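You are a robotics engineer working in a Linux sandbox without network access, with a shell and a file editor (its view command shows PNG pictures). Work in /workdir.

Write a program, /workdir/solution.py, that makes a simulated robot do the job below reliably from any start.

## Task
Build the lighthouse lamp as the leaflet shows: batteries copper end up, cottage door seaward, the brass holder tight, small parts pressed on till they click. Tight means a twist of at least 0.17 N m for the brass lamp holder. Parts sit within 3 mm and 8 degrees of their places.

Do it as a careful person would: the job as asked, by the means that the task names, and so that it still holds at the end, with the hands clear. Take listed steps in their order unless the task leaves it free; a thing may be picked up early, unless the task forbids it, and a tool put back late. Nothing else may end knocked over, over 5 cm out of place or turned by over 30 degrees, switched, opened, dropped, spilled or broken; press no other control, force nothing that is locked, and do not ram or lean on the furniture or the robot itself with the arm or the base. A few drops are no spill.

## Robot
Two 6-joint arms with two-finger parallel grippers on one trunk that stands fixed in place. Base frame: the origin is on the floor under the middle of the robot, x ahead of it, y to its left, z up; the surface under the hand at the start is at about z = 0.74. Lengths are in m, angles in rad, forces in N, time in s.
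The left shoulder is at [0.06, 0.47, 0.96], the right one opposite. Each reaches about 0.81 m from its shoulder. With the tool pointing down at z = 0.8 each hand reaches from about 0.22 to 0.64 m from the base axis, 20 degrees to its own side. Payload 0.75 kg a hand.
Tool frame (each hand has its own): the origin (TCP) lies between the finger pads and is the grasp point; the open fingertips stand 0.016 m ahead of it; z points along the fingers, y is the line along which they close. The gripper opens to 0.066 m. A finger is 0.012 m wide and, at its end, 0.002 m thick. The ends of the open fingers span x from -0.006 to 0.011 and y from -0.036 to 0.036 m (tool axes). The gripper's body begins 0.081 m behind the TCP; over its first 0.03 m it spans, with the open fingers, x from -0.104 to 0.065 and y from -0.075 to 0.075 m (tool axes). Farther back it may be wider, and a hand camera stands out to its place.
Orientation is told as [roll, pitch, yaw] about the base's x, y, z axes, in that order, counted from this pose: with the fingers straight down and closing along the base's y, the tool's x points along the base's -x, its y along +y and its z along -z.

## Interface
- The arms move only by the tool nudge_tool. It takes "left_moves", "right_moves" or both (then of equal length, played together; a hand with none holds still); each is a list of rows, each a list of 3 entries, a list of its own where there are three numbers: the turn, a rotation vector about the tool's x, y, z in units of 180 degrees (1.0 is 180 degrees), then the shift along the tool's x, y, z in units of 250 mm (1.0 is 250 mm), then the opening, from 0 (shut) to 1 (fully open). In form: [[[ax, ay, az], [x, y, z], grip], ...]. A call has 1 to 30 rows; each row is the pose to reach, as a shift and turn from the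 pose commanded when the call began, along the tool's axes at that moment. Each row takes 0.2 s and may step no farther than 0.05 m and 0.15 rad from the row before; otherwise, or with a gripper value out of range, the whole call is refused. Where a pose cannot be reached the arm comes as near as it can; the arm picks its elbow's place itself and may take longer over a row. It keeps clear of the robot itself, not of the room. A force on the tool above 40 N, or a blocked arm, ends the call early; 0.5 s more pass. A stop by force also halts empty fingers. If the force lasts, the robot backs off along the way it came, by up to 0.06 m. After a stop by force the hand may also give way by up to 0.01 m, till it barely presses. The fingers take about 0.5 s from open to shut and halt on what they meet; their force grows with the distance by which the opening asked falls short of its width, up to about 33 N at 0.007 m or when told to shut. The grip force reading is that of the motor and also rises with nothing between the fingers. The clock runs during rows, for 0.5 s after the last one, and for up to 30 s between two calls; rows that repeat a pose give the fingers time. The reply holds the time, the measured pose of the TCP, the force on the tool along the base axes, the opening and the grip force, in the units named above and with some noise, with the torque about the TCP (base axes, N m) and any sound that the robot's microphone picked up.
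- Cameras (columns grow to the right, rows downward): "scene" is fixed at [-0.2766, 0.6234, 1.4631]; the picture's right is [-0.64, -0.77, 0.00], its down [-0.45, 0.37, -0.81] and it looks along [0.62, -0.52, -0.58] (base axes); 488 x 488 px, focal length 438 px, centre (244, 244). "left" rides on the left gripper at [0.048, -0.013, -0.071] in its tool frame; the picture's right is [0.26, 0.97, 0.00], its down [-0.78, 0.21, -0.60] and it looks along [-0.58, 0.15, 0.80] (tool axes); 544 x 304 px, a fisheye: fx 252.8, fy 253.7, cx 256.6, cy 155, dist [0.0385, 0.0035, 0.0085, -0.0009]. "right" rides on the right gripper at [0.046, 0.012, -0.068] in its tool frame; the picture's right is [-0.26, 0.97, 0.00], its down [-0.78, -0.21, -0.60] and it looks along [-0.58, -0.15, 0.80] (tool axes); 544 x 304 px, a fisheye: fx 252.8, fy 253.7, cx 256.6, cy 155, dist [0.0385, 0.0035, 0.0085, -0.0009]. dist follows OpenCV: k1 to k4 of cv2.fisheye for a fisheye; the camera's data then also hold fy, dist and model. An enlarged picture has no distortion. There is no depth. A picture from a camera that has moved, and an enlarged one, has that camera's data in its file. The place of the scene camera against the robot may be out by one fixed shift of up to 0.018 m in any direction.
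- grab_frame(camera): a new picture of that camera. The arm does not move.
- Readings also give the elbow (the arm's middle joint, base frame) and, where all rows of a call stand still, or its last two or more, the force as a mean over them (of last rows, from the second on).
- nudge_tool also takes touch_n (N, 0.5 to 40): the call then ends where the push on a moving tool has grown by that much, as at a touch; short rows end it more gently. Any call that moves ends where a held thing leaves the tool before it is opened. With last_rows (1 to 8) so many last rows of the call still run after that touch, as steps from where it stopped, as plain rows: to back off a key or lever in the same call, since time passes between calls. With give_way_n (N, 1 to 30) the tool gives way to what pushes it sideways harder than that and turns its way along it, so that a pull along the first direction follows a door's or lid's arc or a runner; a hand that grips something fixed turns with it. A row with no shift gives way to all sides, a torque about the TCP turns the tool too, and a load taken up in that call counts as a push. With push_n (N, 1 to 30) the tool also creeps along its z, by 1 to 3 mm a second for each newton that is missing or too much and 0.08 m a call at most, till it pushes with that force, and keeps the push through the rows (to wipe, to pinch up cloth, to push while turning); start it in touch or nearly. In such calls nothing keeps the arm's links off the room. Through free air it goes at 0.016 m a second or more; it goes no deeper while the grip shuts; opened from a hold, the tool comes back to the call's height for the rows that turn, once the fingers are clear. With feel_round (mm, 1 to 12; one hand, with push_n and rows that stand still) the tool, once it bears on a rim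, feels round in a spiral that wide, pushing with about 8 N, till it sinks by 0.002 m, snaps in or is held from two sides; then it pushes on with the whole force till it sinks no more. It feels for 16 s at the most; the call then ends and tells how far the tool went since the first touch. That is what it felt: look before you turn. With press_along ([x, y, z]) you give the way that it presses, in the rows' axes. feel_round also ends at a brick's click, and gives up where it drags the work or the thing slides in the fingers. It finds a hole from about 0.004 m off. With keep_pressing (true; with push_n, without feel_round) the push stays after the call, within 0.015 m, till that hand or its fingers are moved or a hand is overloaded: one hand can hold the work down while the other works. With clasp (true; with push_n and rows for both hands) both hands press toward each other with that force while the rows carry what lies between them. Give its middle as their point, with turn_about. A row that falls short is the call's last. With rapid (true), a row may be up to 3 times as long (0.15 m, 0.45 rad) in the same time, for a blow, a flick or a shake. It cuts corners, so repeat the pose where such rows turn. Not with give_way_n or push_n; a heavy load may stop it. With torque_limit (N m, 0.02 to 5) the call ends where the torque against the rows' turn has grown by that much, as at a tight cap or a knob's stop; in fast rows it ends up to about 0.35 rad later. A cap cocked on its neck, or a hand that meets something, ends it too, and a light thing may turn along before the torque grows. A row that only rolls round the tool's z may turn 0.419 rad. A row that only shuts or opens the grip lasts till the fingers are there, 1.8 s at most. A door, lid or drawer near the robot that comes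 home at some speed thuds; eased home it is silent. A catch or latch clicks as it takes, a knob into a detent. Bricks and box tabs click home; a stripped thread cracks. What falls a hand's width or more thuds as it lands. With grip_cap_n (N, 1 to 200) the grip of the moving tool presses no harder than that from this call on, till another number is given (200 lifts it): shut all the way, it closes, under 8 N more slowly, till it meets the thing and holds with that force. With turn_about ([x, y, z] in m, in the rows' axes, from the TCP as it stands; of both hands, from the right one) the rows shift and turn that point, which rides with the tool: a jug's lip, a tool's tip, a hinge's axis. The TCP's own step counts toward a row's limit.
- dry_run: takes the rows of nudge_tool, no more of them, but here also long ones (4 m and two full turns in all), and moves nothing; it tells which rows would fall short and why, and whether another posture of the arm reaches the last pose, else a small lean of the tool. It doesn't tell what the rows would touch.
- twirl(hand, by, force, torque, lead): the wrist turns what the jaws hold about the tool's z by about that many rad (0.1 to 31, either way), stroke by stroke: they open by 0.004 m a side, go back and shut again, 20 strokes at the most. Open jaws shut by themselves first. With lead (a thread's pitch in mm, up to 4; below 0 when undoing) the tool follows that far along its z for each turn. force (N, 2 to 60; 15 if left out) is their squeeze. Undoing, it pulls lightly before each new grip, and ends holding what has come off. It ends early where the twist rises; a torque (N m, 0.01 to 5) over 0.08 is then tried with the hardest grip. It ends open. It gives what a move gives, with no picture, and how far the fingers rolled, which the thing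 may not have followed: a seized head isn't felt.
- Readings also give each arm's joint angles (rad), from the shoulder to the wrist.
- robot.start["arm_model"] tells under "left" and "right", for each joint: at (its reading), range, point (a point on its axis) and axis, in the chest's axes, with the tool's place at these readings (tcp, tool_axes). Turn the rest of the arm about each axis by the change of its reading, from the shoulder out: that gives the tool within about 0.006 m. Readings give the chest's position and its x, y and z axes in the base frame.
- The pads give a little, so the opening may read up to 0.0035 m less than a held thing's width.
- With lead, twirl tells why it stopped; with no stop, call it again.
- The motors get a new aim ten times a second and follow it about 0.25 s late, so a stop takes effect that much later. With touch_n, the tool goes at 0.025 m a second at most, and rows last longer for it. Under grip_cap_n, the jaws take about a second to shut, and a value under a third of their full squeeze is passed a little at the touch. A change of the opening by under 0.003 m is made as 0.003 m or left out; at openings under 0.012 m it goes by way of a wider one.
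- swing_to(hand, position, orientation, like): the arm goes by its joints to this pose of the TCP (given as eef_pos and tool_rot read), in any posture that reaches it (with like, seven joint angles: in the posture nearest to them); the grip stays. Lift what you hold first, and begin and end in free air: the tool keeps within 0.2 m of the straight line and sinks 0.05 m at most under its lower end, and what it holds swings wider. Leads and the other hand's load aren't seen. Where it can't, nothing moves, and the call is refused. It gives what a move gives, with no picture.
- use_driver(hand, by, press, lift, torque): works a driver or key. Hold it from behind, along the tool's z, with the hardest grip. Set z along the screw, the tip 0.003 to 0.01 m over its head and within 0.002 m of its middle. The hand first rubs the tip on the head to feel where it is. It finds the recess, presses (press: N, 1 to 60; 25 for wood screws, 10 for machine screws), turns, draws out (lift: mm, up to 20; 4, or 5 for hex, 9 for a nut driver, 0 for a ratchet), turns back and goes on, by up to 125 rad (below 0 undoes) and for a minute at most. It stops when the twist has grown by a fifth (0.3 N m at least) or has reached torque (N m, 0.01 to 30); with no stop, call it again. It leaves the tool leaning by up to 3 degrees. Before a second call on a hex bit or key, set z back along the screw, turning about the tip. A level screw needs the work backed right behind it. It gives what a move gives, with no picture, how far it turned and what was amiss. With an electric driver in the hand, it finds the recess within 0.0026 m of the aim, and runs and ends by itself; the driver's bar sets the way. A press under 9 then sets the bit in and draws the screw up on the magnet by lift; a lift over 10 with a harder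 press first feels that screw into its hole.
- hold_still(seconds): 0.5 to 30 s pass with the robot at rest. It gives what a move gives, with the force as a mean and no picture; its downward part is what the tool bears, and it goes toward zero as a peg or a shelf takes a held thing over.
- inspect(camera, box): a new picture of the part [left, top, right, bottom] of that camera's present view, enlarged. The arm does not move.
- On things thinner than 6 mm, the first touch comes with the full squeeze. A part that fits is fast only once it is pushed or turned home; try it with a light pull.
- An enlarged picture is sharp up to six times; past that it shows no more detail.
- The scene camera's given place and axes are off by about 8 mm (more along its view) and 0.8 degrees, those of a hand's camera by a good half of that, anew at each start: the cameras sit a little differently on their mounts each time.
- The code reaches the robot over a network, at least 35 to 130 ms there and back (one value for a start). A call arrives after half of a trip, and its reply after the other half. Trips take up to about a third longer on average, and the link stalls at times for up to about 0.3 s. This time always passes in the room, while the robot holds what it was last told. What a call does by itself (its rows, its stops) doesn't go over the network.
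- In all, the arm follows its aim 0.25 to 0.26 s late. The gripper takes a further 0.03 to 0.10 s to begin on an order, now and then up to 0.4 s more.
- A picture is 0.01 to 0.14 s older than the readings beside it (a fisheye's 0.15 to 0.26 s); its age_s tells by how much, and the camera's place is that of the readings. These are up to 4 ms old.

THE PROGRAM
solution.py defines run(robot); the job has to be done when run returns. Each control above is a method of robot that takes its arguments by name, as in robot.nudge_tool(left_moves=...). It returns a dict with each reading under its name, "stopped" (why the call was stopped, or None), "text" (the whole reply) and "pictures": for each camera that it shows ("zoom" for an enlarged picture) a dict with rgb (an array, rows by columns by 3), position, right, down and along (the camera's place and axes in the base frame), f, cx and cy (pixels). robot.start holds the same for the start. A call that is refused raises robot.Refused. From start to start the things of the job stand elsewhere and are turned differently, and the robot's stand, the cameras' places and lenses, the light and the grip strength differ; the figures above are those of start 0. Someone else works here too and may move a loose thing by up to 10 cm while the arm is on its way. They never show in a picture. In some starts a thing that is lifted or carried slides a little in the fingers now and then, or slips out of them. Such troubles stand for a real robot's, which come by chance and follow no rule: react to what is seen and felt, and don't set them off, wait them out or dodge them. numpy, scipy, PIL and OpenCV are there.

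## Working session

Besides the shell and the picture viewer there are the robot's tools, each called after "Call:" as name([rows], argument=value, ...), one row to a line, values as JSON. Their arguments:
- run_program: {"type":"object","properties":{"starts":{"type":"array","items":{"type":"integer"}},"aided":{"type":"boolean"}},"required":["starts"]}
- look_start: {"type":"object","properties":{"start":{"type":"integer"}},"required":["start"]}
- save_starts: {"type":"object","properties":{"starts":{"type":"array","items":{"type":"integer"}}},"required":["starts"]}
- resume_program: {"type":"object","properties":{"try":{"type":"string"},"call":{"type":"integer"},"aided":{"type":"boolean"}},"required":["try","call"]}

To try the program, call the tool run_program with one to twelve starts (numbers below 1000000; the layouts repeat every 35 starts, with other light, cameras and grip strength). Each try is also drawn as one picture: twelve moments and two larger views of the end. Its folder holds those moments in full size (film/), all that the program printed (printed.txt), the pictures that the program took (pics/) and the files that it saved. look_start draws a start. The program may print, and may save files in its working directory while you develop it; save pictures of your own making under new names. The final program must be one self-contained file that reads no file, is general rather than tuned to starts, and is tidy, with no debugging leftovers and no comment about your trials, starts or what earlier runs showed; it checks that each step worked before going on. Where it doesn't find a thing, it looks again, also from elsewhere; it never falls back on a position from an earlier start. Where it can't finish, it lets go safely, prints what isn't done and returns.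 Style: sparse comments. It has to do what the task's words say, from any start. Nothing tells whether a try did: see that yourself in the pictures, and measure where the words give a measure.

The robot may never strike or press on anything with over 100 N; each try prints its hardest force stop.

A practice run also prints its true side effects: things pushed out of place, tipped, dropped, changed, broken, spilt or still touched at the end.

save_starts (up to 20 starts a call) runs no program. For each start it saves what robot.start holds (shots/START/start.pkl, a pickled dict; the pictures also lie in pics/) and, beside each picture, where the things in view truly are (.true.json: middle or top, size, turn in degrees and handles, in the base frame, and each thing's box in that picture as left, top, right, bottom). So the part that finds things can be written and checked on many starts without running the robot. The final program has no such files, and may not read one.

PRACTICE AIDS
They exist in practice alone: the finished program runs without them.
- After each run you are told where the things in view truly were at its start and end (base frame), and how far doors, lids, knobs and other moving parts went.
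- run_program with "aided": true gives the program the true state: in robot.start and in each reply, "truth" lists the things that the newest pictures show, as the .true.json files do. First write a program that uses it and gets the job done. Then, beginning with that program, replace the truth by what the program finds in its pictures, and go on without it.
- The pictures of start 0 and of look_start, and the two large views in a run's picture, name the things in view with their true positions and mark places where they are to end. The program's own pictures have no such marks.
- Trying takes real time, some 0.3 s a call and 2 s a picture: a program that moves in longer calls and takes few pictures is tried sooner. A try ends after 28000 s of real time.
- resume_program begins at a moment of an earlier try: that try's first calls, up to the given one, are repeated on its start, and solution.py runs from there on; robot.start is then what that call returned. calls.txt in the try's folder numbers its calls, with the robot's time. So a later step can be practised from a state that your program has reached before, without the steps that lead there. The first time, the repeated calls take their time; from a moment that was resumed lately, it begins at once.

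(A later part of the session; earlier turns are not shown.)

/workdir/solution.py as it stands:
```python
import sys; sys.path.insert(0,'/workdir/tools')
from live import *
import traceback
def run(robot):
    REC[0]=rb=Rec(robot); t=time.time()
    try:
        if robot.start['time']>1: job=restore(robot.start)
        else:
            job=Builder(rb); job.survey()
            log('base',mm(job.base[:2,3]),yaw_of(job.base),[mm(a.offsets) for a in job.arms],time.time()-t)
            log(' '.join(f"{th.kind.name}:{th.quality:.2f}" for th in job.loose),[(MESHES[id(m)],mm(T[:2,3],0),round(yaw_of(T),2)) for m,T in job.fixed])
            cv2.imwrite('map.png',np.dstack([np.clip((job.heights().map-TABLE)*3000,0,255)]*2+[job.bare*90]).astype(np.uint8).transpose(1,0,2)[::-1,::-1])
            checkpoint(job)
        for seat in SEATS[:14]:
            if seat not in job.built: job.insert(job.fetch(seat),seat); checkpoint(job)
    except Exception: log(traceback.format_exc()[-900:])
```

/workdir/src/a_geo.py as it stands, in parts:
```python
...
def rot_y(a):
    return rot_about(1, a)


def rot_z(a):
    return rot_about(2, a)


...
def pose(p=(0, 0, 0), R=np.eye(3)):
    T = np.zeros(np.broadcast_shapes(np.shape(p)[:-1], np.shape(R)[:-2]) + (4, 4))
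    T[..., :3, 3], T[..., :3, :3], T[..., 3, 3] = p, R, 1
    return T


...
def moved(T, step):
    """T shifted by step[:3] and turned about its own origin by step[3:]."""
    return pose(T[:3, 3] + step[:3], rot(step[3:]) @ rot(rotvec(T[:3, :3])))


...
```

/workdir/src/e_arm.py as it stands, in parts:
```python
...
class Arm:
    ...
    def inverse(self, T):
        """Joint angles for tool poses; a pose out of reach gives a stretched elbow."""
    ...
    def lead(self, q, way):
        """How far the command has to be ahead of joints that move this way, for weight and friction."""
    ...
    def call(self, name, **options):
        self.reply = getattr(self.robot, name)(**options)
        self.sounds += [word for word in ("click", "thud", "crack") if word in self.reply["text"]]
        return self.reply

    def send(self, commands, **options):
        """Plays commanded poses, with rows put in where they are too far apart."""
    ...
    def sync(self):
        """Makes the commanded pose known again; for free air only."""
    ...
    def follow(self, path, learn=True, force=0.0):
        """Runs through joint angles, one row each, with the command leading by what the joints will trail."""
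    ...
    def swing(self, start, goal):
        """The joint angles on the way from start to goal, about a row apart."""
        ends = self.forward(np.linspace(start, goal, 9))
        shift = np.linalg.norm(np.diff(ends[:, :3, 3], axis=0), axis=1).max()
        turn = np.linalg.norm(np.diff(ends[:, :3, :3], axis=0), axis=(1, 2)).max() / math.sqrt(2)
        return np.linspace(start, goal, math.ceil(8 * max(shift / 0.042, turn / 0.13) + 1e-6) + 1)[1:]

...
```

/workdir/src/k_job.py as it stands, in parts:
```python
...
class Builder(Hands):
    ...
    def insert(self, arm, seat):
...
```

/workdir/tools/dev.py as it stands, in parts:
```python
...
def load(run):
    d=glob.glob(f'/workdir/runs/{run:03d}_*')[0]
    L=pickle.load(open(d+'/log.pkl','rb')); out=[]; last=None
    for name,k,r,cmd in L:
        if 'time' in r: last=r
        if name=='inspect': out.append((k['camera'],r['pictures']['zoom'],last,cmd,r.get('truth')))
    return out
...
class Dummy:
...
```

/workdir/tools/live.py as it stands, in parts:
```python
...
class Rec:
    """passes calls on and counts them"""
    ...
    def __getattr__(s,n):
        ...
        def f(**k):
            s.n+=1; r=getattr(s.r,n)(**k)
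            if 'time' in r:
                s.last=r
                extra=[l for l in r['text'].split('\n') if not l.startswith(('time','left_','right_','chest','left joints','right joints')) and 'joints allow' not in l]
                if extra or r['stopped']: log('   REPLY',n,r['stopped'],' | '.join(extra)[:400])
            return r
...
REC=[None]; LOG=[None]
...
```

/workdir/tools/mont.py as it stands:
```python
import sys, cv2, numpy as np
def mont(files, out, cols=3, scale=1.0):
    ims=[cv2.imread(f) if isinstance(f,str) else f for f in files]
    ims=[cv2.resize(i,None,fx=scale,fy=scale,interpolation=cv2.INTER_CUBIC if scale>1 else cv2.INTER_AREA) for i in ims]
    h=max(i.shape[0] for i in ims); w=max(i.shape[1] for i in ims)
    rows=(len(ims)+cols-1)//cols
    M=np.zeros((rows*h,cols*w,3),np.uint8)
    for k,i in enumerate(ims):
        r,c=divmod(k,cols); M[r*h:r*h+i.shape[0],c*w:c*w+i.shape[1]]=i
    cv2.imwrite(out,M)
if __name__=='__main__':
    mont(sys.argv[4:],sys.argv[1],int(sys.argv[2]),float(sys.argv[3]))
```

```bash
cd /workdir; cat runs/020_start5/log.txt | cut -c1-200
```

```text
82 RESTORED /workdir/runs/018_start5/ck/156.1_0.431_0.247.pkl 0.1
82 PLAN battery [498.0, -131.0, 764.0] 1 right lean 15 halt None 0.4s
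86   refit battery True 0.82 [-1.0, 1.5, -1.6] [-0.6, 0.8, -0.0]
92     line z 62.6 err [-0.8, -0.1, 0.1] [0.1, 0.0, 0.2] [1.0, 1.0, -2.0]
93   hold 0.74 249 w 12.6 [0.9, -0.0, -1.7] [-0.0, -0.3, -1.0] at [4.7, -0.0, 3.6] lean 15
95   hold 0.77 259 w 12.6 [-0.0, -0.2, 0.2] [-0.5, 0.4, -0.5] at [4.6, -0.2, 3.8] lean 15
96   base 0.95 437 [0.1, -0.8, -0.5] [-0.2, -0.1, -0.0]
97     line z 87.9 err [1.3, -2.1, 0.2] [-0.2, -0.1, -0.2] [6.0, 5.0, -1.0]
98   hold 0.75 251 w 12.6 [-0.1, 0.1, 0.1] [-0.1, 0.1, -0.5] at [4.6, -0.1, 3.9] lean 15
98   base 0.92 131 [-0.3, 0.0, -0.6] [-0.2, 0.0, 0.0]
99     line z 78.5 err [-2.4, -0.8, -4.0] [-0.2, 0.3, -0.1] [-4.0, -5.0, 1.0]
100     line z 78.5 err [0.2, 1.3, 1.0] [0.1, -0.1, -0.1] [-3.0, -3.0, 0.0]
101     line z 78.5 err [0.4, 0.5, 0.6] [0.1, -0.3, -0.0] [4.0, 5.0, -2.0]
102   ENTER 0 True [-0.6, -0.7, 10.3] [-0.2, 0.1, -0.1] [5.0, 5.0, -2.0]
103     line z 65.3 err [0.2, -0.4, -1.3] [-0.1, 0.1, 0.1] [1.0, 2.0, 2.0]
104     press 4 z 64.0 err [0.0, -0.2, -3.3] [-0.1, -0.0, 0.0] [4.0, 4.0, 3.0] w 12.6
105     press 8 z 60.7 err [-0.0, -0.5, -1.2] [0.1, -0.2, 0.1] [5.0, 5.0, 9.0] w 12.6
106     press 1 z 59.5 err [0.1, 0.2, -0.2] [0.0, 0.0, 0.0] [-0.0, 1.0, 1.0] w 12.6
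107   hold 0.76 195 w 12.6 [-0.0, -0.2, 0.1] [-0.2, 1.2, -0.6] at [4.5, -0.3, 4.0] lean 15
107   HOME -1.1 []
110   SEATED battery 0.87 [-0.8, -0.6, -1.0] [-1.6, 2.1, 0.0] []
111 CHECKPOINT  t 204.8
111 PLAN battery [630.0, -30.0, 764.0] 0 right lean 45 halt None 0.1s
113   refit battery True 0.93 [0.2, 0.1, 0.4] [-0.4, 1.1, -0.0]
119     line z 69.3 err [-1.0, -1.1, -2.0] [-0.2, 0.3, -0.2] [6.0, 5.0, -3.0]
120   hold 0.92 301 w 12.8 [0.4, -0.2, -1.2] [-0.0, -0.5, -0.8] at [3.7, -0.2, 10.2] lean 44
122   hold 0.96 313 w 12.8 [0.0, 0.0, 0.0] [-0.1, 0.2, 0.1] at [3.7, -0.2, 10.2] lean 45
123   base 0.93 362 [-0.1, 0.6, -0.3] [-0.0, -0.2, -0.2]
124     line z 122.8 err [0.6, -1.1, 1.5] [0.1, 0.0, -0.1] [0.0, 0.0, 1.0]
125     line z 92.8 err [0.3, -1.0, 0.8] [-0.1, 0.0, -0.1] [0.0, -0.0, 1.0]
126   hold 0.95 316 w 12.8 [0.1, 0.1, -0.2] [-0.1, -0.2, 0.2] at [3.8, -0.1, 9.9] lean 45
126   base 0.92 191 [0.0, -0.0, -0.3] [-0.0, -0.1, 0.0]
127     line z 82.9 err [-0.2, 1.0, 1.0] [-0.1, -0.3, 0.0] [-3.0, -2.0, 1.0]
128   ENTER 0 True [-1.1, -1.0, 8.8] [-0.3, 0.3, 0.2] [5.0, 3.0, -3.0]
129     line z 68.6 err [-0.4, -0.7, -1.0] [-0.3, 0.1, 0.1] [0.0, 1.0, 3.0]
130     press 4 z 67.6 err [-0.2, -0.4, -2.1] [-0.1, -0.2, 0.4] [3.0, 3.0, 3.0] w 12.8
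131     press 8 z 65.5 err [-0.0, -0.3, -0.5] [-0.2, -0.3, 0.2] [2.0, 2.0, 12.0] w 12.8
132     press 1 z 65.0 err [-0.3, 0.1, -0.0] [-0.0, 0.0, -0.0] [1.0, 1.0, 4.0] w 12.8
133   hold 0.91 203 w 12.8 [0.4, 0.1, -0.6] [0.3, 1.3, 1.0] at [4.3, 0.0, 9.3] lean 44
133   HOME 0.6 []
136   SEATED battery 0.88 [-1.1, -1.6, 0.5] [-2.0, 0.0, 0.0] []
137 CHECKPOINT  t 244.0
137 PLAN battery [619.0, -169.0, 763.0] 1 right lean 23 halt None 0.1s
139   refit battery True 0.83 [-1.6, 0.4, -0.2] [-0.0, 1.2, -0.0]
144     line z 63.3 err [-0.1, 0.2, 0.4] [-0.0, 0.4, -0.2] [1.0, 0.0, -3.0]
145   hold 0.86 296 w 12.6 [0.5, -0.1, -1.4] [0.3, 0.1, 0.2] at [4.6, -0.1, 4.8] lean 22
147   hold 0.82 281 w 12.6 [0.1, 0.1, -0.1] [0.2, 0.2, 0.6] at [4.8, -0.1, 4.7] lean 22
148   base 0.94 458 [-0.1, -0.4, -0.4] [-0.0, -0.1, 0.1]
149     line z 119.2 err [-0.1, 0.1, 0.5] [0.1, 0.1, 0.1] [1.0, 1.0, 1.0]
150     line z 89.2 err [-0.9, -0.8, -1.1] [-0.1, 0.2, 0.2] [-0.0, -0.0, 1.0]
151   hold 0.83 285 w 12.6 [0.1, 0.0, -0.2] [0.3, -0.0, 0.4] at [4.9, -0.0, 4.6] lean 22
151   base 0.98 169 [0.1, 0.2, -0.3] [-0.0, -0.3, -0.0]
152     line z 79.9 err [-0.2, 2.0, 0.6] [-0.1, -0.2, 0.1] [4.0, 4.0, -2.0]
153     line z 79.9 err [0.6, 1.1, 0.5] [-0.1, -0.3, 0.1] [4.0, 3.0, -2.0]
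154     line z 79.9 err [0.6, 1.0, 0.8] [-0.1, -0.3, 0.1] [4.0, 3.0, -2.0]
155   ENTER 0 True [-0.8, -1.5, 11.0] [0.2, 0.3, 0.1] [-4.0, -3.0, 0.0]
156     line z 67.1 err [-0.9, 0.3, -0.8] [0.1, 0.3, 0.1] [1.0, 1.0, 2.0]
157     line z 61.2 err [-0.6, 0.6, 0.6] [0.2, 0.2, 0.1] [2.0, 2.0, 2.0]
158     press 4 z 61.8 err [-0.8, 0.2, -0.9] [0.0, -0.1, 0.2] [3.0, 3.0, 8.0] w 12.6
159     press 8 z 60.9 err [-0.8, 0.2, 0.0] [0.0, -0.1, 0.2] [1.0, 1.0, 11.0] w 12.6
160     press 1 z 60.9 err [-0.0, 0.1, -0.1] [-0.1, -0.1, -0.0] [2.0, 2.0, 3.0] w 12.6
161   hold 0.7 177 w 12.6 [0.1, 0.1, 0.1] [0.1, 0.4, -0.1] at [5.0, 0.0, 4.6] lean 22
161   HOME -0.6 []
164   SEATED battery 0.8 [-0.4, 1.0, -0.4] [0.8, -0.7, 0.0] []
165 CHECKPOINT  t 285.5
165 PLAN buoy [447.0, -153.0, 748.0] 110 right lean 2 halt ([420.0, -484.0], 110) 2.0s
167   refit buoy True 0.96 [-1.4, -1.1, 0.7] [-0.1, 0.0, -0.3]
171     line z 48.7 err [-1.0, -1.1, -0.0] [-0.1, 0.2, -0.2] [2.0, 2.0, -2.0]
172   hold 0.95 572 w 18.9 [-1.1, 0.2, -0.7] [0.2, -0.2, 0.0] at [4.4, 0.2, 11.6] lean 2
174   hold 0.96 584 w 18.9 [-0.1, -0.0, 0.1] [0.2, -0.1, -0.2] at [4.4, 0.2, 11.7] lean 2
175     line z 27.6 err [-0.5, -0.4, -0.7] [0.0, 0.0, -0.1] [0.0, -0.0, 1.0]
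176     line z 21.6 err [-0.5, -0.5, 1.0] [-0.1, -0.1, -0.1] [0.0, -1.0, 7.0]
178 PLAN buoy [420.0, -470.0, 748.0] 110 right lean -35 halt ([433.0, -182.0], 26) 2.4s
180   refit buoy True 0.74 [-4.3, 1.3, -0.6] [2.9, -2.3, -6.4]
184     line z 43.9 err [-0.6, -0.1, 0.4] [-0.3, 0.1, -0.2] [2.0, 1.0, -2.0]
185   hold 0.92 457 w 18.7 [0.6, 0.1, 0.5] [-0.3, 2.4, -0.3] at [4.7, 0.1, 12.9] lean -32
187   hold 0.86 441 w 18.7 [0.1, 0.1, -0.3] [0.2, 0.0, 0.0] at [4.8, 0.2, 12.6] lean 51
188     line z 27.3 err [0.2, -0.4, -1.0] [-0.1, -0.0, -0.1] [-3.0, -1.0, 1.0]
189     line z 21.3 err [-0.1, -0.4, 0.1] [-0.1, -0.1, -0.2] [-4.0, -2.0, 3.0]
191 PLAN buoy [430.0, -176.0, 755.0] 0 right lean 7 halt None 0.2s
194   refit buoy True 0.96 [3.7, -5.9, 0.1] [-0.2, 0.1, 0.0]
199     line z 45.0 err [1.6, 0.3, 1.5] [-0.1, -0.1, -0.0] [0.0, 0.0, -2.0]
200   hold 0.97 296 w 18.5 [-0.2, 0.2, 0.0] [0.2, 0.1, -0.4] at [3.9, 0.2, 11.9] lean 8
202   hold 0.97 295 w 18.5 [0.0, 0.0, 0.1] [-0.2, 0.1, -0.3] at [3.9, 0.3, 12.0] lean 7
203   base 0.74 310 [0.1, 0.4, -0.0] [-0.1, 0.0, 0.1]
204     line z 60.4 err [-0.7, -0.8, -1.3] [0.0, 0.0, -0.0] [1.0, 1.0, 1.0]
205   hold 0.99 299 w 18.5 [0.0, -0.0, 0.1] [-0.0, 0.0, 0.1] at [3.9, 0.2, 12.0] lean 8
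205   base 0.9 46 [-0.3, -0.6, -0.2] [0.0, 0.3, 0.1]
206     line z 51.4 err [1.2, 2.2, 0.9] [0.4, -0.3, -0.1] [-4.0, -5.0, 1.0]
207     line z 50.9 err [-1.0, -0.6, -2.2] [-0.2, 0.1, 0.2] [1.0, 1.0, 1.0]
208     line z 50.4 err [-1.0, -0.4, -1.8] [-0.2, 0.1, -0.1] [-2.0, -3.0, 0.0]
209     line z 49.9 err [-1.0, -0.2, -1.1] [-0.1, 0.1, 0.2] [-3.0, -3.0, 0.0]
210     line z 44.4 err [0.2, 1.4, 3.0] [0.2, -0.0, -0.1] [-3.0, -4.0, 3.0]
210   ENTER 0 False [0.2, 1.4, 6.0] [0.2, -0.0, -0.1] [-3.0, -4.0, 3.0]
211     line z 60.4 err [1.1, 2.0, 4.2] [0.4, -0.3, -0.1] [1.0, 2.0, -2.0]
212   hold 0.96 302 w 18.5 [0.3, -0.0, 0.1] [-1.0, 7.2, -0.8] at [4.3, 0.2, 12.1] lean 8
212   base 0.68 41 [0.0, -0.0, -0.4] [0.0, 0.1, 0.1]
213     line z 51.8 err [0.7, -0.9, 0.6] [-0.1, -0.2, -0.2] [4.0, 6.0, -2.0]
214     line z 51.3 err [2.1, 0.7, 2.4] [0.2, -0.4, -0.1] [-3.0, -4.0, 1.0]
215     line z 50.8 err [1.5, 0.8, 1.7] [0.2, -0.2, -0.1] [-3.0, -4.0, 1.0]
216     line z 50.3 err [-1.0, -1.3, -2.1] [-0.1, 0.3, 0.1] [-1.0, -0.0, 1.0]
217     line z 44.8 err [0.2, -0.6, -1.5] [-0.1, 0.2, -0.0] [-4.0, -5.0, 1.0]
217   ENTER 1 True [-0.1, -0.9, 1.5] [-0.1, 0.2, -0.0] [-4.0, -5.0, 1.0]
218    REPLY nudge_tool None heard: snap
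218     press 6 z 43.3 err [-0.3, -0.2, -1.8] [-0.2, -0.0, 0.0] [0.0, 1.0, 9.0] w 18.5
219     press 12 z 41.5 err [-0.4, -0.3, -0.5] [-0.0, -0.2, 0.0] [3.0, 4.0, 14.0] w 18.5
220     press 18 z 41.0 err [-0.1, -0.3, -0.8] [-0.1, -0.2, 0.0] [3.0, 3.0, 18.0] w 18.5
221     press 24 z 40.2 err [-0.1, -0.4, -0.0] [-0.1, -0.2, -0.0] [3.0, 4.0, 23.0] w 18.5
222     press 30 z 40.2 err [0.0, -0.4, 0.1] [-0.2, -0.1, 0.0] [1.0, 1.0, 26.0] w 18.5
223     press 1 z 40.3 err [-0.2, 0.2, -0.4] [0.2, -0.0, -0.0] [3.0, 4.0, 3.0] w 18.5
224   hold 0.98 313 w 18.5 [-0.8, -0.0, -1.6] [-0.0, 0.0, -1.0] at [3.5, 0.2, 10.5] lean 15
224   HOME -0.4 []
227   SEATED buoy 1.0 [-0.1, -0.4, 0.1] [-0.1, -0.1, 0.0] []
228 CHECKPOINT  t 394.6
228 PLAN boat [323.0, -373.0, 752.0] 0 right lean 7 halt None 0.0s
231   refit boat True 0.52 [0.5, 3.3, 0.8] [0.8, 2.7, -0.1]
235     line z 48.9 err [-1.3, -1.0, 0.2] [-0.1, 0.2, -0.1] [1.0, 0.0, -2.0]
236   hold 0.48 215 w 21.0 [-3.2, 0.0, 3.6] [0.5, 1.4, 0.7] at [0.1, 0.0, 13.1] lean 8
239   hold 0.5 245 w 21.0 [-1.0, -0.2, 1.8] [-0.6, -1.3, -0.3] at [-0.8, -0.1, 14.9] lean 9
240   base 0.8 363 [-0.4, 0.1, -0.1] [-0.1, 0.1, -0.1]
241     line z 67.6 err [1.5, 0.1, 1.5] [0.3, -0.0, -0.1] [-2.0, -2.0, 1.0]
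242   hold 0.49 246 w 21.0 [-0.0, 0.0, -0.1] [0.1, -0.1, 0.0] at [-0.8, -0.1, 14.8] lean 8
242   base 0.89 173 [-0.1, -0.1, -0.4] [-0.0, 0.0, 0.1]
243     line z 58.6 err [2.6, 1.5, 4.7] [0.6, -0.2, -0.2] [0.0, 0.0, 1.0]
244     line z 58.1 err [-1.3, -0.6, -0.6] [-0.3, -0.1, 0.2] [0.0, 0.0, 1.0]
245     line z 57.6 err [-0.7, 0.7, -0.8] [-0.2, 0.0, 0.1] [-3.0, -3.0, 1.0]
246     line z 57.1 err [-1.5, -0.5, -0.9] [-0.1, 0.2, -0.1] [4.0, 4.0, -1.0]
247     line z 51.6 err [-1.4, 1.5, 2.1] [0.3, 0.3, -0.1] [-5.0, -6.0, 7.0]
247   ENTER 0 True [-1.4, 1.5, 5.1] [0.3, 0.3, -0.1] [-5.0, -6.0, 7.0]
248     line z 48.6 err [1.6, 0.9, 0.9] [0.3, -0.5, 0.1] [2.0, 2.0, 3.0]
249     press 6 z 49.4 err [1.5, 0.0, -1.5] [0.1, -0.4, 0.0] [3.0, 3.0, 4.0] w 20.8
250    REPLY nudge_tool None heard: snap
250     press 12 z 47.9 err [1.1, 0.5, -3.1] [-0.2, -0.1, -0.1] [4.0, 5.0, 7.0] w 21.0
251     press 18 z 44.9 err [1.1, 0.4, -0.3] [0.1, -0.3, 0.0] [6.0, 6.0, 16.0] w 21.0
252    REPLY nudge_tool stopped in row 5 (right hand): the force on the tool passed its limit at 40 N (the readings are from after the stop); the commanded pose is now the measured one heard: pop | st
252     press 24 z 44.6 err [1.1, -1.3, -5.6] [-0.3, -0.1, -0.4] [7.0, 5.0, 20.0] w 19.9
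253    REPLY nudge_tool None stops so far: 1, the hardest at 40 N
253     press 30 z 39.0 err [1.2, -1.6, 0.3] [-0.3, -0.3, 0.2] [2.0, 3.0, 32.0] w 19.9
254    REPLY nudge_tool None stops so far: 1, the hardest at 40 N
254     press 1 z 39.3 err [-0.3, 0.4, -0.2] [0.1, 0.0, 0.3] [0.0, 1.0, 6.0] w 19.9
255   hold 0.54 262 w 19.9 [0.8, -0.1, -7.0] [-0.0, 0.9, 0.1] at [-0.0, -0.2, 7.8] lean 7
255   HOME -2.8 []
256    REPLY nudge_tool None heard: snap | stops so far: 1, the hardest at 40 N
258    REPLY nudge_tool None stops so far: 1, the hardest at 40 N
258   SEATED boat 0.57 [-0.7, -1.1, 0.0] [3.4, -0.5, 1.0] []
259    REPLY hold_still None stops so far: 1, the hardest at 40 N
259 CHECKPOINT  t 444.9
260    REPLY swing_to None stops so far: 1, the hardest at 40 N
261    REPLY nudge_tool None stops so far: 1, the hardest at 40 N
262   refit cottage True 0.84 [0.8, -0.2, -2.9] [0.4, 0.7, -0.1]
262   ends [40.3947 99.5146]
262 PLAN cottage [318.0, -134.0, 770.0] 0 right lean 15 halt None 0.0s
263    REPLY nudge_tool None stops so far: 1, the hardest at 40 N
264    REPLY nudge_tool None stops so far: 1, the hardest at 40 N
265   refit cottage True 0.93 [-1.4, 0.8, 0.8] [-0.4, 0.5, 0.0]
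266    REPLY nudge_tool None stops so far: 1, the hardest at 40 N
267    REPLY nudge_tool None stops so far: 1, the hardest at 40 N
268    REPLY nudge_tool None stops so far: 1, the hardest at 40 N
269    REPLY nudge_tool None stops so far: 1, the hardest at 40 N
269     line z 78.1 err [-0.1, 0.2, 0.2] [-0.2, 0.2, -0.0] [-0.0, 0.0, -3.0]
270   hold 0.87 704 w 49.3 [-0.3, 0.4, 0.4] [-0.3, 0.1, 0.1] at [3.6, 0.4, 6.3] lean 15
271    REPLY nudge_tool None stops so far: 1, the hardest at 40 N
272    REPLY nudge_tool None stops so far: 1, the hardest at 40 N
273   hold 0.9 769 w 49.3 [-0.0, -0.1, 0.0] [0.2, 0.0, 0.0] at [3.6, 0.4, 6.3] lean 15
274   base 0.77 312 [0.2, -0.8, -0.1] [-0.0, -0.1, 0.1]
275    REPLY nudge_tool None stops so far: 1, the hardest at 40 N
275     line z 132.1 err [1.8, 3.0, 2.2] [0.4, -0.5, 0.0] [-3.0, -2.0, 1.0]
276    REPLY nudge_tool None stops so far: 1, the hardest at 40 N
276     line z 102.1 err [-0.5, 0.4, 0.6] [0.1, -0.0, 0.0] [-0.0, 0.0, 1.0]
277   hold 0.87 739 w 49.3 [-0.0, 0.0, 0.0] [-0.1, 0.0, 0.0] at [3.6, 0.4, 6.4] lean 16
277   base 0.71 229 [-0.1, -0.2, -0.2] [-0.1, -0.2, -0.0]
278    REPLY nudge_tool None stops so far: 1, the hardest at 40 N
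278     line z 94.3 err [2.6, -0.8, 0.4] [-0.1, -0.0, -0.1] [6.0, 5.0, -1.0]
279    REPLY nudge_tool None stops so far: 1, the hardest at 40 N
279     line z 94.3 err [2.0, -0.4, 0.6] [-0.1, 0.0, -0.2] [6.0, 5.0, -2.0]
280    REPLY nudge_tool None stops so far: 1, the hardest at 40 N
280     line z 94.3 err [2.0, -0.3, 0.9] [-0.1, -0.1, -0.2] [6.0, 5.0, -1.0]
281    REPLY nudge_tool None stops so far: 1, the hardest at 40 N
281   ENTER 0 True [-1.0, -0.9, 9.2] [-0.1, -0.1, 0.1] [-4.0, -4.0, -0.0]
282    REPLY nudge_tool None stops so far: 1, the hardest at 40 N
282     line z 78.3 err [-0.2, -1.1, -2.3] [-0.0, 0.3, 0.0] [1.0, 1.0, 1.0]
283    REPLY nudge_tool None stops so far: 1, the hardest at 40 N
283     press 4 z 76.0 err [-0.0, -1.3, -1.2] [-0.0, 0.0, -0.0] [-2.0, -2.0, 8.0] w 49.3
284    REPLY nudge_tool None stops so far: 1, the hardest at 40 N
284     press 8 z 74.8 err [-0.2, -1.3, -0.2] [-0.1, -0.1, 0.1] [3.0, 2.0, 14.0] w 49.3
285    REPLY nudge_tool None stops so far: 1, the hardest at 40 N
285     press 1 z 74.6 err [-0.1, 0.2, 0.1] [-0.1, -0.0, -0.1] [-1.0, -1.0, 0.0] w 49.3
286   hold 0.97 759 w 49.3 [-0.0, 0.0, -0.2] [0.1, -0.3, -0.1] at [3.6, 0.4, 6.1] lean 15
286   HOME 0.8 []
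287    REPLY nudge_tool None stops so far: 1, the hardest at 40 N
289    REPLY nudge_tool None stops so far: 1, the hardest at 40 N
289   SEATED cottage 0.97 [-1.3, -1.0, 0.4] [0.1, -0.3, -0.1] []
290    REPLY hold_still None stops so far: 1, the hardest at 40 N
290 CHECKPOINT  t 500.4
290 PLAN roof [542.0, -432.0, 759.0] 0 right lean 8 halt None 0.0s
291    REPLY nudge_tool None stops so far: 1, the hardest at 40 N
292   refit roof True 0.9 [62.6, -42.9, -0.7] [-0.8, 0.5, -0.4]
292 Traceback (most recent call last):
  File "solution.py", line 15, in run
    if seat not in job.built: job.insert(job.fetch(seat),seat); checkpoint(job)
                                         ~~~~~~~~~^^^^^^
  File "/workdir/src/k_job.py", line 44, in fetch
    self.pick(arm, thing, tool)
    ~~~~~~~~~^^^^^^^^^^^^^^^^^^
  File "/workdir/src/j_hands.py", line 54, in pick
    raise Trouble(f"the {kind.name} has moved")
live.Trouble: the roof has moved
```

```bash
cd /workdir; sed -i "s/ and 'joints allow' not in l\]/ and 'joints allow' not in l and not l.startswith('stops so far')]/" tools/live.py; grep -a "^252 " runs/020_start5/log.txt | cut -c150-500; cat > exp/mv.py <<'E'
import sys; sys.path.insert(0,'/workdir/tools')
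from dev import *
def moves(run):
    out=[]
    for fn in glob.glob(f'/workdir/runs/{run}*/moves.pkl'):
        f=open(fn,'rb')
        while True:
            try: out.append(pickle.load(f))
            except EOFError: break
    return out
st=pickle.load(open('/workdir/shots/5/start.pkl','rb')); arms={h:Arm(Dummy(st),h) for h in('left','right')}
if __name__=='__main__':
  for n,h,c,a,pre,way,held,F in moves(sys.argv[1]):
    if int(sys.argv[2])<=n<=int(sys.argv[3]):
        A=arms[h]; sag=A.lead(a,0); pl=A.lead(a,1)-sag
        print(n,'mv',(1e3*(a-pre)).round(0).astype(int),'way',way.round().astype(int),'cmd-act-sag',(1e3*(c-a-sag)).round(1),'play',(1e3*pl[1:3]).round(1))
E
python3 exp/mv.py 020 202 217; python3 exp/mv.py 020 238 248;  python3 exp/mv.py 020 271 281
```

```text
manded pose is now the measured one heard: pop | stops so far: 1, the hardest at 40 N | stopped in row 5 (right hand): the force on the tool passed its limit at 40 N (the readings are from after the stop); the commanded pose is now the measured one

204 mv [  0  -1  27   1 -35  -2] way [ 1  1  1  1 -1 -1] cmd-act-sag [ 1.8 20.8 -3.9  1.9 -0.3 -3.1] play [16.6  7.1]
206 mv [  1  18 -12  -1 -16   1] way [ 1  1 -1  1 -1 -1] cmd-act-sag [ 1.3 16.1 -2.5  2.2 -0.9 -4.9] play [16.6  7.1]
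207 mv [ 0  0 11  0  2 -6] way [ 1  1  1  1  1 -1] cmd-act-sag [ 1.1 15.8  3.4  1.8  3.5  0.1] play [16.6  7. ]
208 mv [ 0  1 -1 -1  0  7] way [ 1  1 -1  1  1  1] cmd-act-sag [  0.6  15.3 -10.9   2.2   3.1  -0.2] play [16.6  7. ]
209 mv [ 0 -1  1  2 -2 -7] way [ 1  1 -1  1  1 -1] cmd-act-sag [  0.6  16.4 -13.1   0.6   4.3   0.6] play [16.6  7. ]
210 mv [ 0  7 -8  1 -4  6] way [ 1  1 -1  1 -1  1] cmd-act-sag [ 0.5 20.7 -1.6 -0.8 -7.6  0.5] play [16.6  7.1]
211 mv [  0 -25  -9  -2  28   1] way [ 1 -1 -1 -1  1  1] cmd-act-sag [  0.6 -13.2  -4.3  -3.4   2.7   1.5] play [16.6  7.1]
213 mv [ -17 -107  272   62 -270  -58] way [-1 -1  1  1 -1 -1] cmd-act-sag [ -3.4 -12.    1.9   6.9  -1.1  -7.6] play [16.1  7. ]
214 mv [-1  2 -7  2 -1 -3] way [-1  1 -1  1 -1 -1] cmd-act-sag [-2.7 20.7 -6.8  7.2  0.1 -6.8] play [16.1  7. ]
215 mv [ 0  2  0  3  0 -2] way [-1  1 -1  1 -1 -1] cmd-act-sag [-2.3 20.1 -5.3  5.6  0.  -6. ] play [16.2  7. ]
216 mv [ 0  2 10  6 -1 -7] way [-1  1  1  1 -1 -1] cmd-act-sag [-1.5 19.3 -0.3  0.4  1.1  0.3] play [16.1  7. ]
217 mv [ 0 13 -9 -3 -5  3] way [ 1  1 -1 -1 -1  1] cmd-act-sag [ 3.2 17.9 -4.  -2.9 -3.4  2.5] play [16.2  7. ]
238 mv [  422   554 -1135   230   349 -3189] way [ 1  1 -1  1  1 -1] cmd-act-sag [ 0.3 14.4 -3.8  6.9  3.5 -5.1] play [15.4  6.8]
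241 mv [  4   5  -3 -20   5  23] way [ 1  1 -1 -1  1  1] cmd-act-sag [ 4.4 16.6 -3.9 -3.7  4.4  3.8] play [15.4  6.8]
243 mv [  0  14  -5   1 -10  -2] way [ 1  1 -1 -1 -1  1] cmd-act-sag [ 5.7 19.7  3.  -6.  -4.9  2.8] play [15.5  6.8]
244 mv [  6   4  12 -10  -4   3] way [ 1  1  1 -1 -1  1] cmd-act-sag [ 0.5 18.3  7.2  2.8 -2.7 -0.1] play [15.5  6.8]
245 mv [ 0  6 -9  3  3  0] way [-1  1 -1  1 -1  1] cmd-act-sag [-4.6 13.7  1.3  6.4 -7.  -0.5] play [15.5  6.8]
246 mv [-2 -5 12  4 -7  0] way [-1 -1  1  1 -1  1] cmd-act-sag [ -3.9 -13.4   5.4   3.2  -2.1  -1.2] play [15.5  6.8]
247 mv [ 0  8 -6  7 -4 -4] way [-1  1 -1  1 -1 -1] cmd-act-sag [-4.1 22.1 -0.8 -4.  -8.  -4.7] play [15.5  6.8]
248 mv [  3   6   3 -11 -19   2] way [ 1  1  1 -1 -1  1] cmd-act-sag [ 0.8 21.6  9.4  2.3  5.2  0.8] play [15.5  6.8]
272 mv [ -249   310  -800   339    77 -3551] way [-1  1 -1  1  1 -1] cmd-act-sag [ -5.   24.3 -17.7   5.8   2.   -1.3] play [16.2  7.2]
275 mv [ -3  16 -12   8 -15  -7] way [-1  1 -1  1 -1 -1] cmd-act-sag [-5.7 17.6 -0.7  4.4 -2.1 -2.4] play [16.3  7.2]
276 mv [ -1  18  70   7 -78 -19] way [-1  1  1  1 -1 -1] cmd-act-sag [-4.8 23.3  0.   2.4  0.2 -0.8] play [16.3  7.1]
278 mv [ 25 -11  43 -67 -54  32] way [ 1 -1  1 -1 -1  1] cmd-act-sag [  3.4 -18.6  18.6   0.  -11.3   3.8] play [16.3  7.1]
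279 mv [ 1 -1  1 -1 -1  3] way [ 1 -1  1 -1 -1  1] cmd-act-sag [  3.4 -20.1  21.6   1.  -13.8   0.6] play [16.2  7.1]
280 mv [ 1 -2  3 -1 -3  1] way [ 1 -1  1 -1 -1 -1] cmd-act-sag [  3.5 -20.3  22.9   2.9 -14.1  -6.4] play [16.2  7.1]
281 mv [-26  29 -11  68   9 -48] way [-1  1 -1  1  1 -1] cmd-act-sag [ -2.9  20.7 -11.7   5.9   7.2  -0.2] play [16.3  7.1]
```

```bash
cd /workdir; ls -t exp | head -20; ls runs/016_start5 runs/017_start5 runs/014_start5; cat runs/017_start5/solution.py | head -60
```

```text
mv.py
feel.py
s1.py
leaf3.py
leaf2.py
leaf1.py
stiff2.py
cal6.py
cal5.pkl
cal5.py
det1.py
col2.py
col1.py
cal4.py
cal3.py
cal2.pkl
cal2.py
cal1.py
fing1.py
stiff.py
runs/014_start5:
calls.txt
film
film.png
log.txt
pics
printed.txt
solution.py

runs/016_start5:
calls.txt
film
film.png
log.txt
moves.pkl
pics
printed.txt
solution.py
views

runs/017_start5:
calls.txt
film
film.png
log.pkl
log.txt
moves.pkl
pics
printed.txt
solution.py
import sys; sys.path.insert(0,'/workdir/tools')
from live import *
def run(robot):
    REC[0]=rb=Rec(robot); a=Arm(rb,'left'); a.sync(); out={}
    T=pose((.45,.2,.95),rot_z(-.5)@rot_y(-.3)@DOWN_TOOL)
    for mode in ('swing','rows','rows1','long'):
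        a.follow(a.swing(a.joints,a.inverse(shifted(T,UP*.03)))); a.synced=False; a.sync(); E=[]
        q0=a.inverse(T); v=np.array([1,1,1,1,1,1.])*.003
        for k in range(-3,16):
            q=q0+v*k*(8 if mode=='long' else 1)*(1,.2,.2,1,1,1)**np.array(mode=='long'); C=a.forward(q+a.lead(q,np.ones(6)))
            if mode=='swing':
                a.call('swing_to',hand='left',position=C[:3,3].tolist(),orientation=Rotation.from_matrix(C[:3,:3]@DOWN_TOOL).as_euler('xyz').tolist(),like=list(a.reply['left_joint angles'])); a.call('hold_still',seconds=.5); a.command=C
            else: a.send([C]*(1 if mode=='rows1' else 4))
            if k>=0: E.append(np.r_[a.joints-q,gap(a.tool,a.forward(q))])
        E=np.array(E)*1e3; out[mode]=E
        log(mode,'sd',E.std(0).round(1).tolist(),'step sd',np.diff(E,axis=0).std(0).round(1).tolist())
        for j in (6,7,8,11): log('   ',E[:,j].round(1).tolist())
    pickle.dump(out,open('log.pkl','wb'))
```

```bash
cd /workdir; cat > solution.py <<'E'
import sys; sys.path.insert(0,'/workdir/tools')
from live import *
def run(robot):
    REC[0]=rb=Rec(robot); a=Arm(rb,'left'); a.sync(); out=[]
    T=pose((.46,.12,.96),rot_z(-.7)@rot_y(-.2)@DOWN_TOOL); rng=np.random.default_rng(0)
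    a.follow(a.swing(a.joints,a.inverse(T)))
    def rec(tag): out.append((tag,a.command.copy(),{k:v for k,v in a.reply.items() if k not in('pictures',)}))
    for block in range(7):
        C=moved(T,rng.normal(size=6)*([.012]*3+[.05]*3))
        for k in range(7):
            a.send([C]*4); rec('big' if k==0 else 'same')
        a.call('hold_still',seconds=1.); rec('still')
        a.call('hold_still',seconds=1.); rec('still')
        for k in range(6):
            C=moved(C,rng.normal(size=6)*([.001]*3+[.003]*3)); a.send([C]*4); rec('small')
        for k in range(4):
            C=moved(C,rng.normal(size=6)*([.006]*3+[.01]*3)); a.send([C]*4); rec('mid')
    pickle.dump(out,open('log.pkl','wb'))
E
```

```text
(no output)
```

Call:
run_program(starts=[5])

```text
start 5: the program ran to its end; ended at 192 s after 135 calls; force stops 0; side effects: none; picture: runs/021_start5/film.png
truly, at the start (base frame, m): tower ring middle [0.578, 0.216, 0.754], turned -131.0 degrees; tower ring middle [0.378, 0.156, 0.754], turned -157.0 degrees; tower ring middle [0.583, 0.453, 0.754], turned 66.0 degrees; tower ring middle [0.587, 0.07, 0.754], turned 157.0 degrees; tower ring middle [0.41, 0.391, 0.754], turned -137.0 degrees; night light battery middle [0.609, -0.176, 0.765], turned 6.0 degrees; night light battery middle [0.624, -0.037, 0.765], turned -112.0 degrees; night light battery middle [0.491, -0.137, 0.765], turned 5.0 degrees; lighthouse gallery middle [0.419, 0.28, 0.749], turned -107.0 degrees; lantern glass middle [0.577, 0.358, 0.767], turned 84.0 degrees; lantern dome middle [0.279, 0.259, 0.759], turned -160.0 degrees; toy cottage middle [0.312, -0.139, 0.769], turned 87.0 degrees; cottage roof middle [0.534, -0.438, 0.758], turned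 163.0 degrees; brass lamp holder middle [0.356, -0.051, 0.751], turned 97.0 degrees; night light bulb middle [0.578, -0.062, 0.748], turned 15.0 degrees; brass finial middle [0.25, 0.052, 0.747], turned 131.0 degrees
truly, at the end (base frame, m): tower ring middle [0.578, 0.216, 0.754], turned -131.0 degrees; tower ring middle [0.378, 0.156, 0.754], turned -157.0 degrees; tower ring middle [0.583, 0.453, 0.754], turned 66.0 degrees; tower ring middle [0.587, 0.07, 0.754], turned 157.0 degrees; tower ring middle [0.41, 0.391, 0.754], turned -137.0 degrees; night light battery middle [0.609, -0.176, 0.765], turned 6.0 degrees; night light battery middle [0.624, -0.037, 0.765], turned -112.0 degrees; night light battery middle [0.491, -0.137, 0.765], turned 5.0 degrees; lighthouse gallery middle [0.419, 0.28, 0.749], turned -107.0 degrees; lantern glass middle [0.577, 0.358, 0.767], turned 84.0 degrees; lantern dome middle [0.279, 0.259, 0.759], turned -160.0 degrees; toy cottage middle [0.312, -0.139, 0.769], turned 87.0 degrees; cottage roof middle [0.534, -0.438, 0.758], turned 163.0 degrees; brass lamp holder middle [0.356, -0.051, 0.751], turned 97.0 degrees; night light bulb middle [0.578, -0.062, 0.748], turned 15.0 degrees; brass finial middle [0.25, 0.052, 0.747], turned 131.0 degrees
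```

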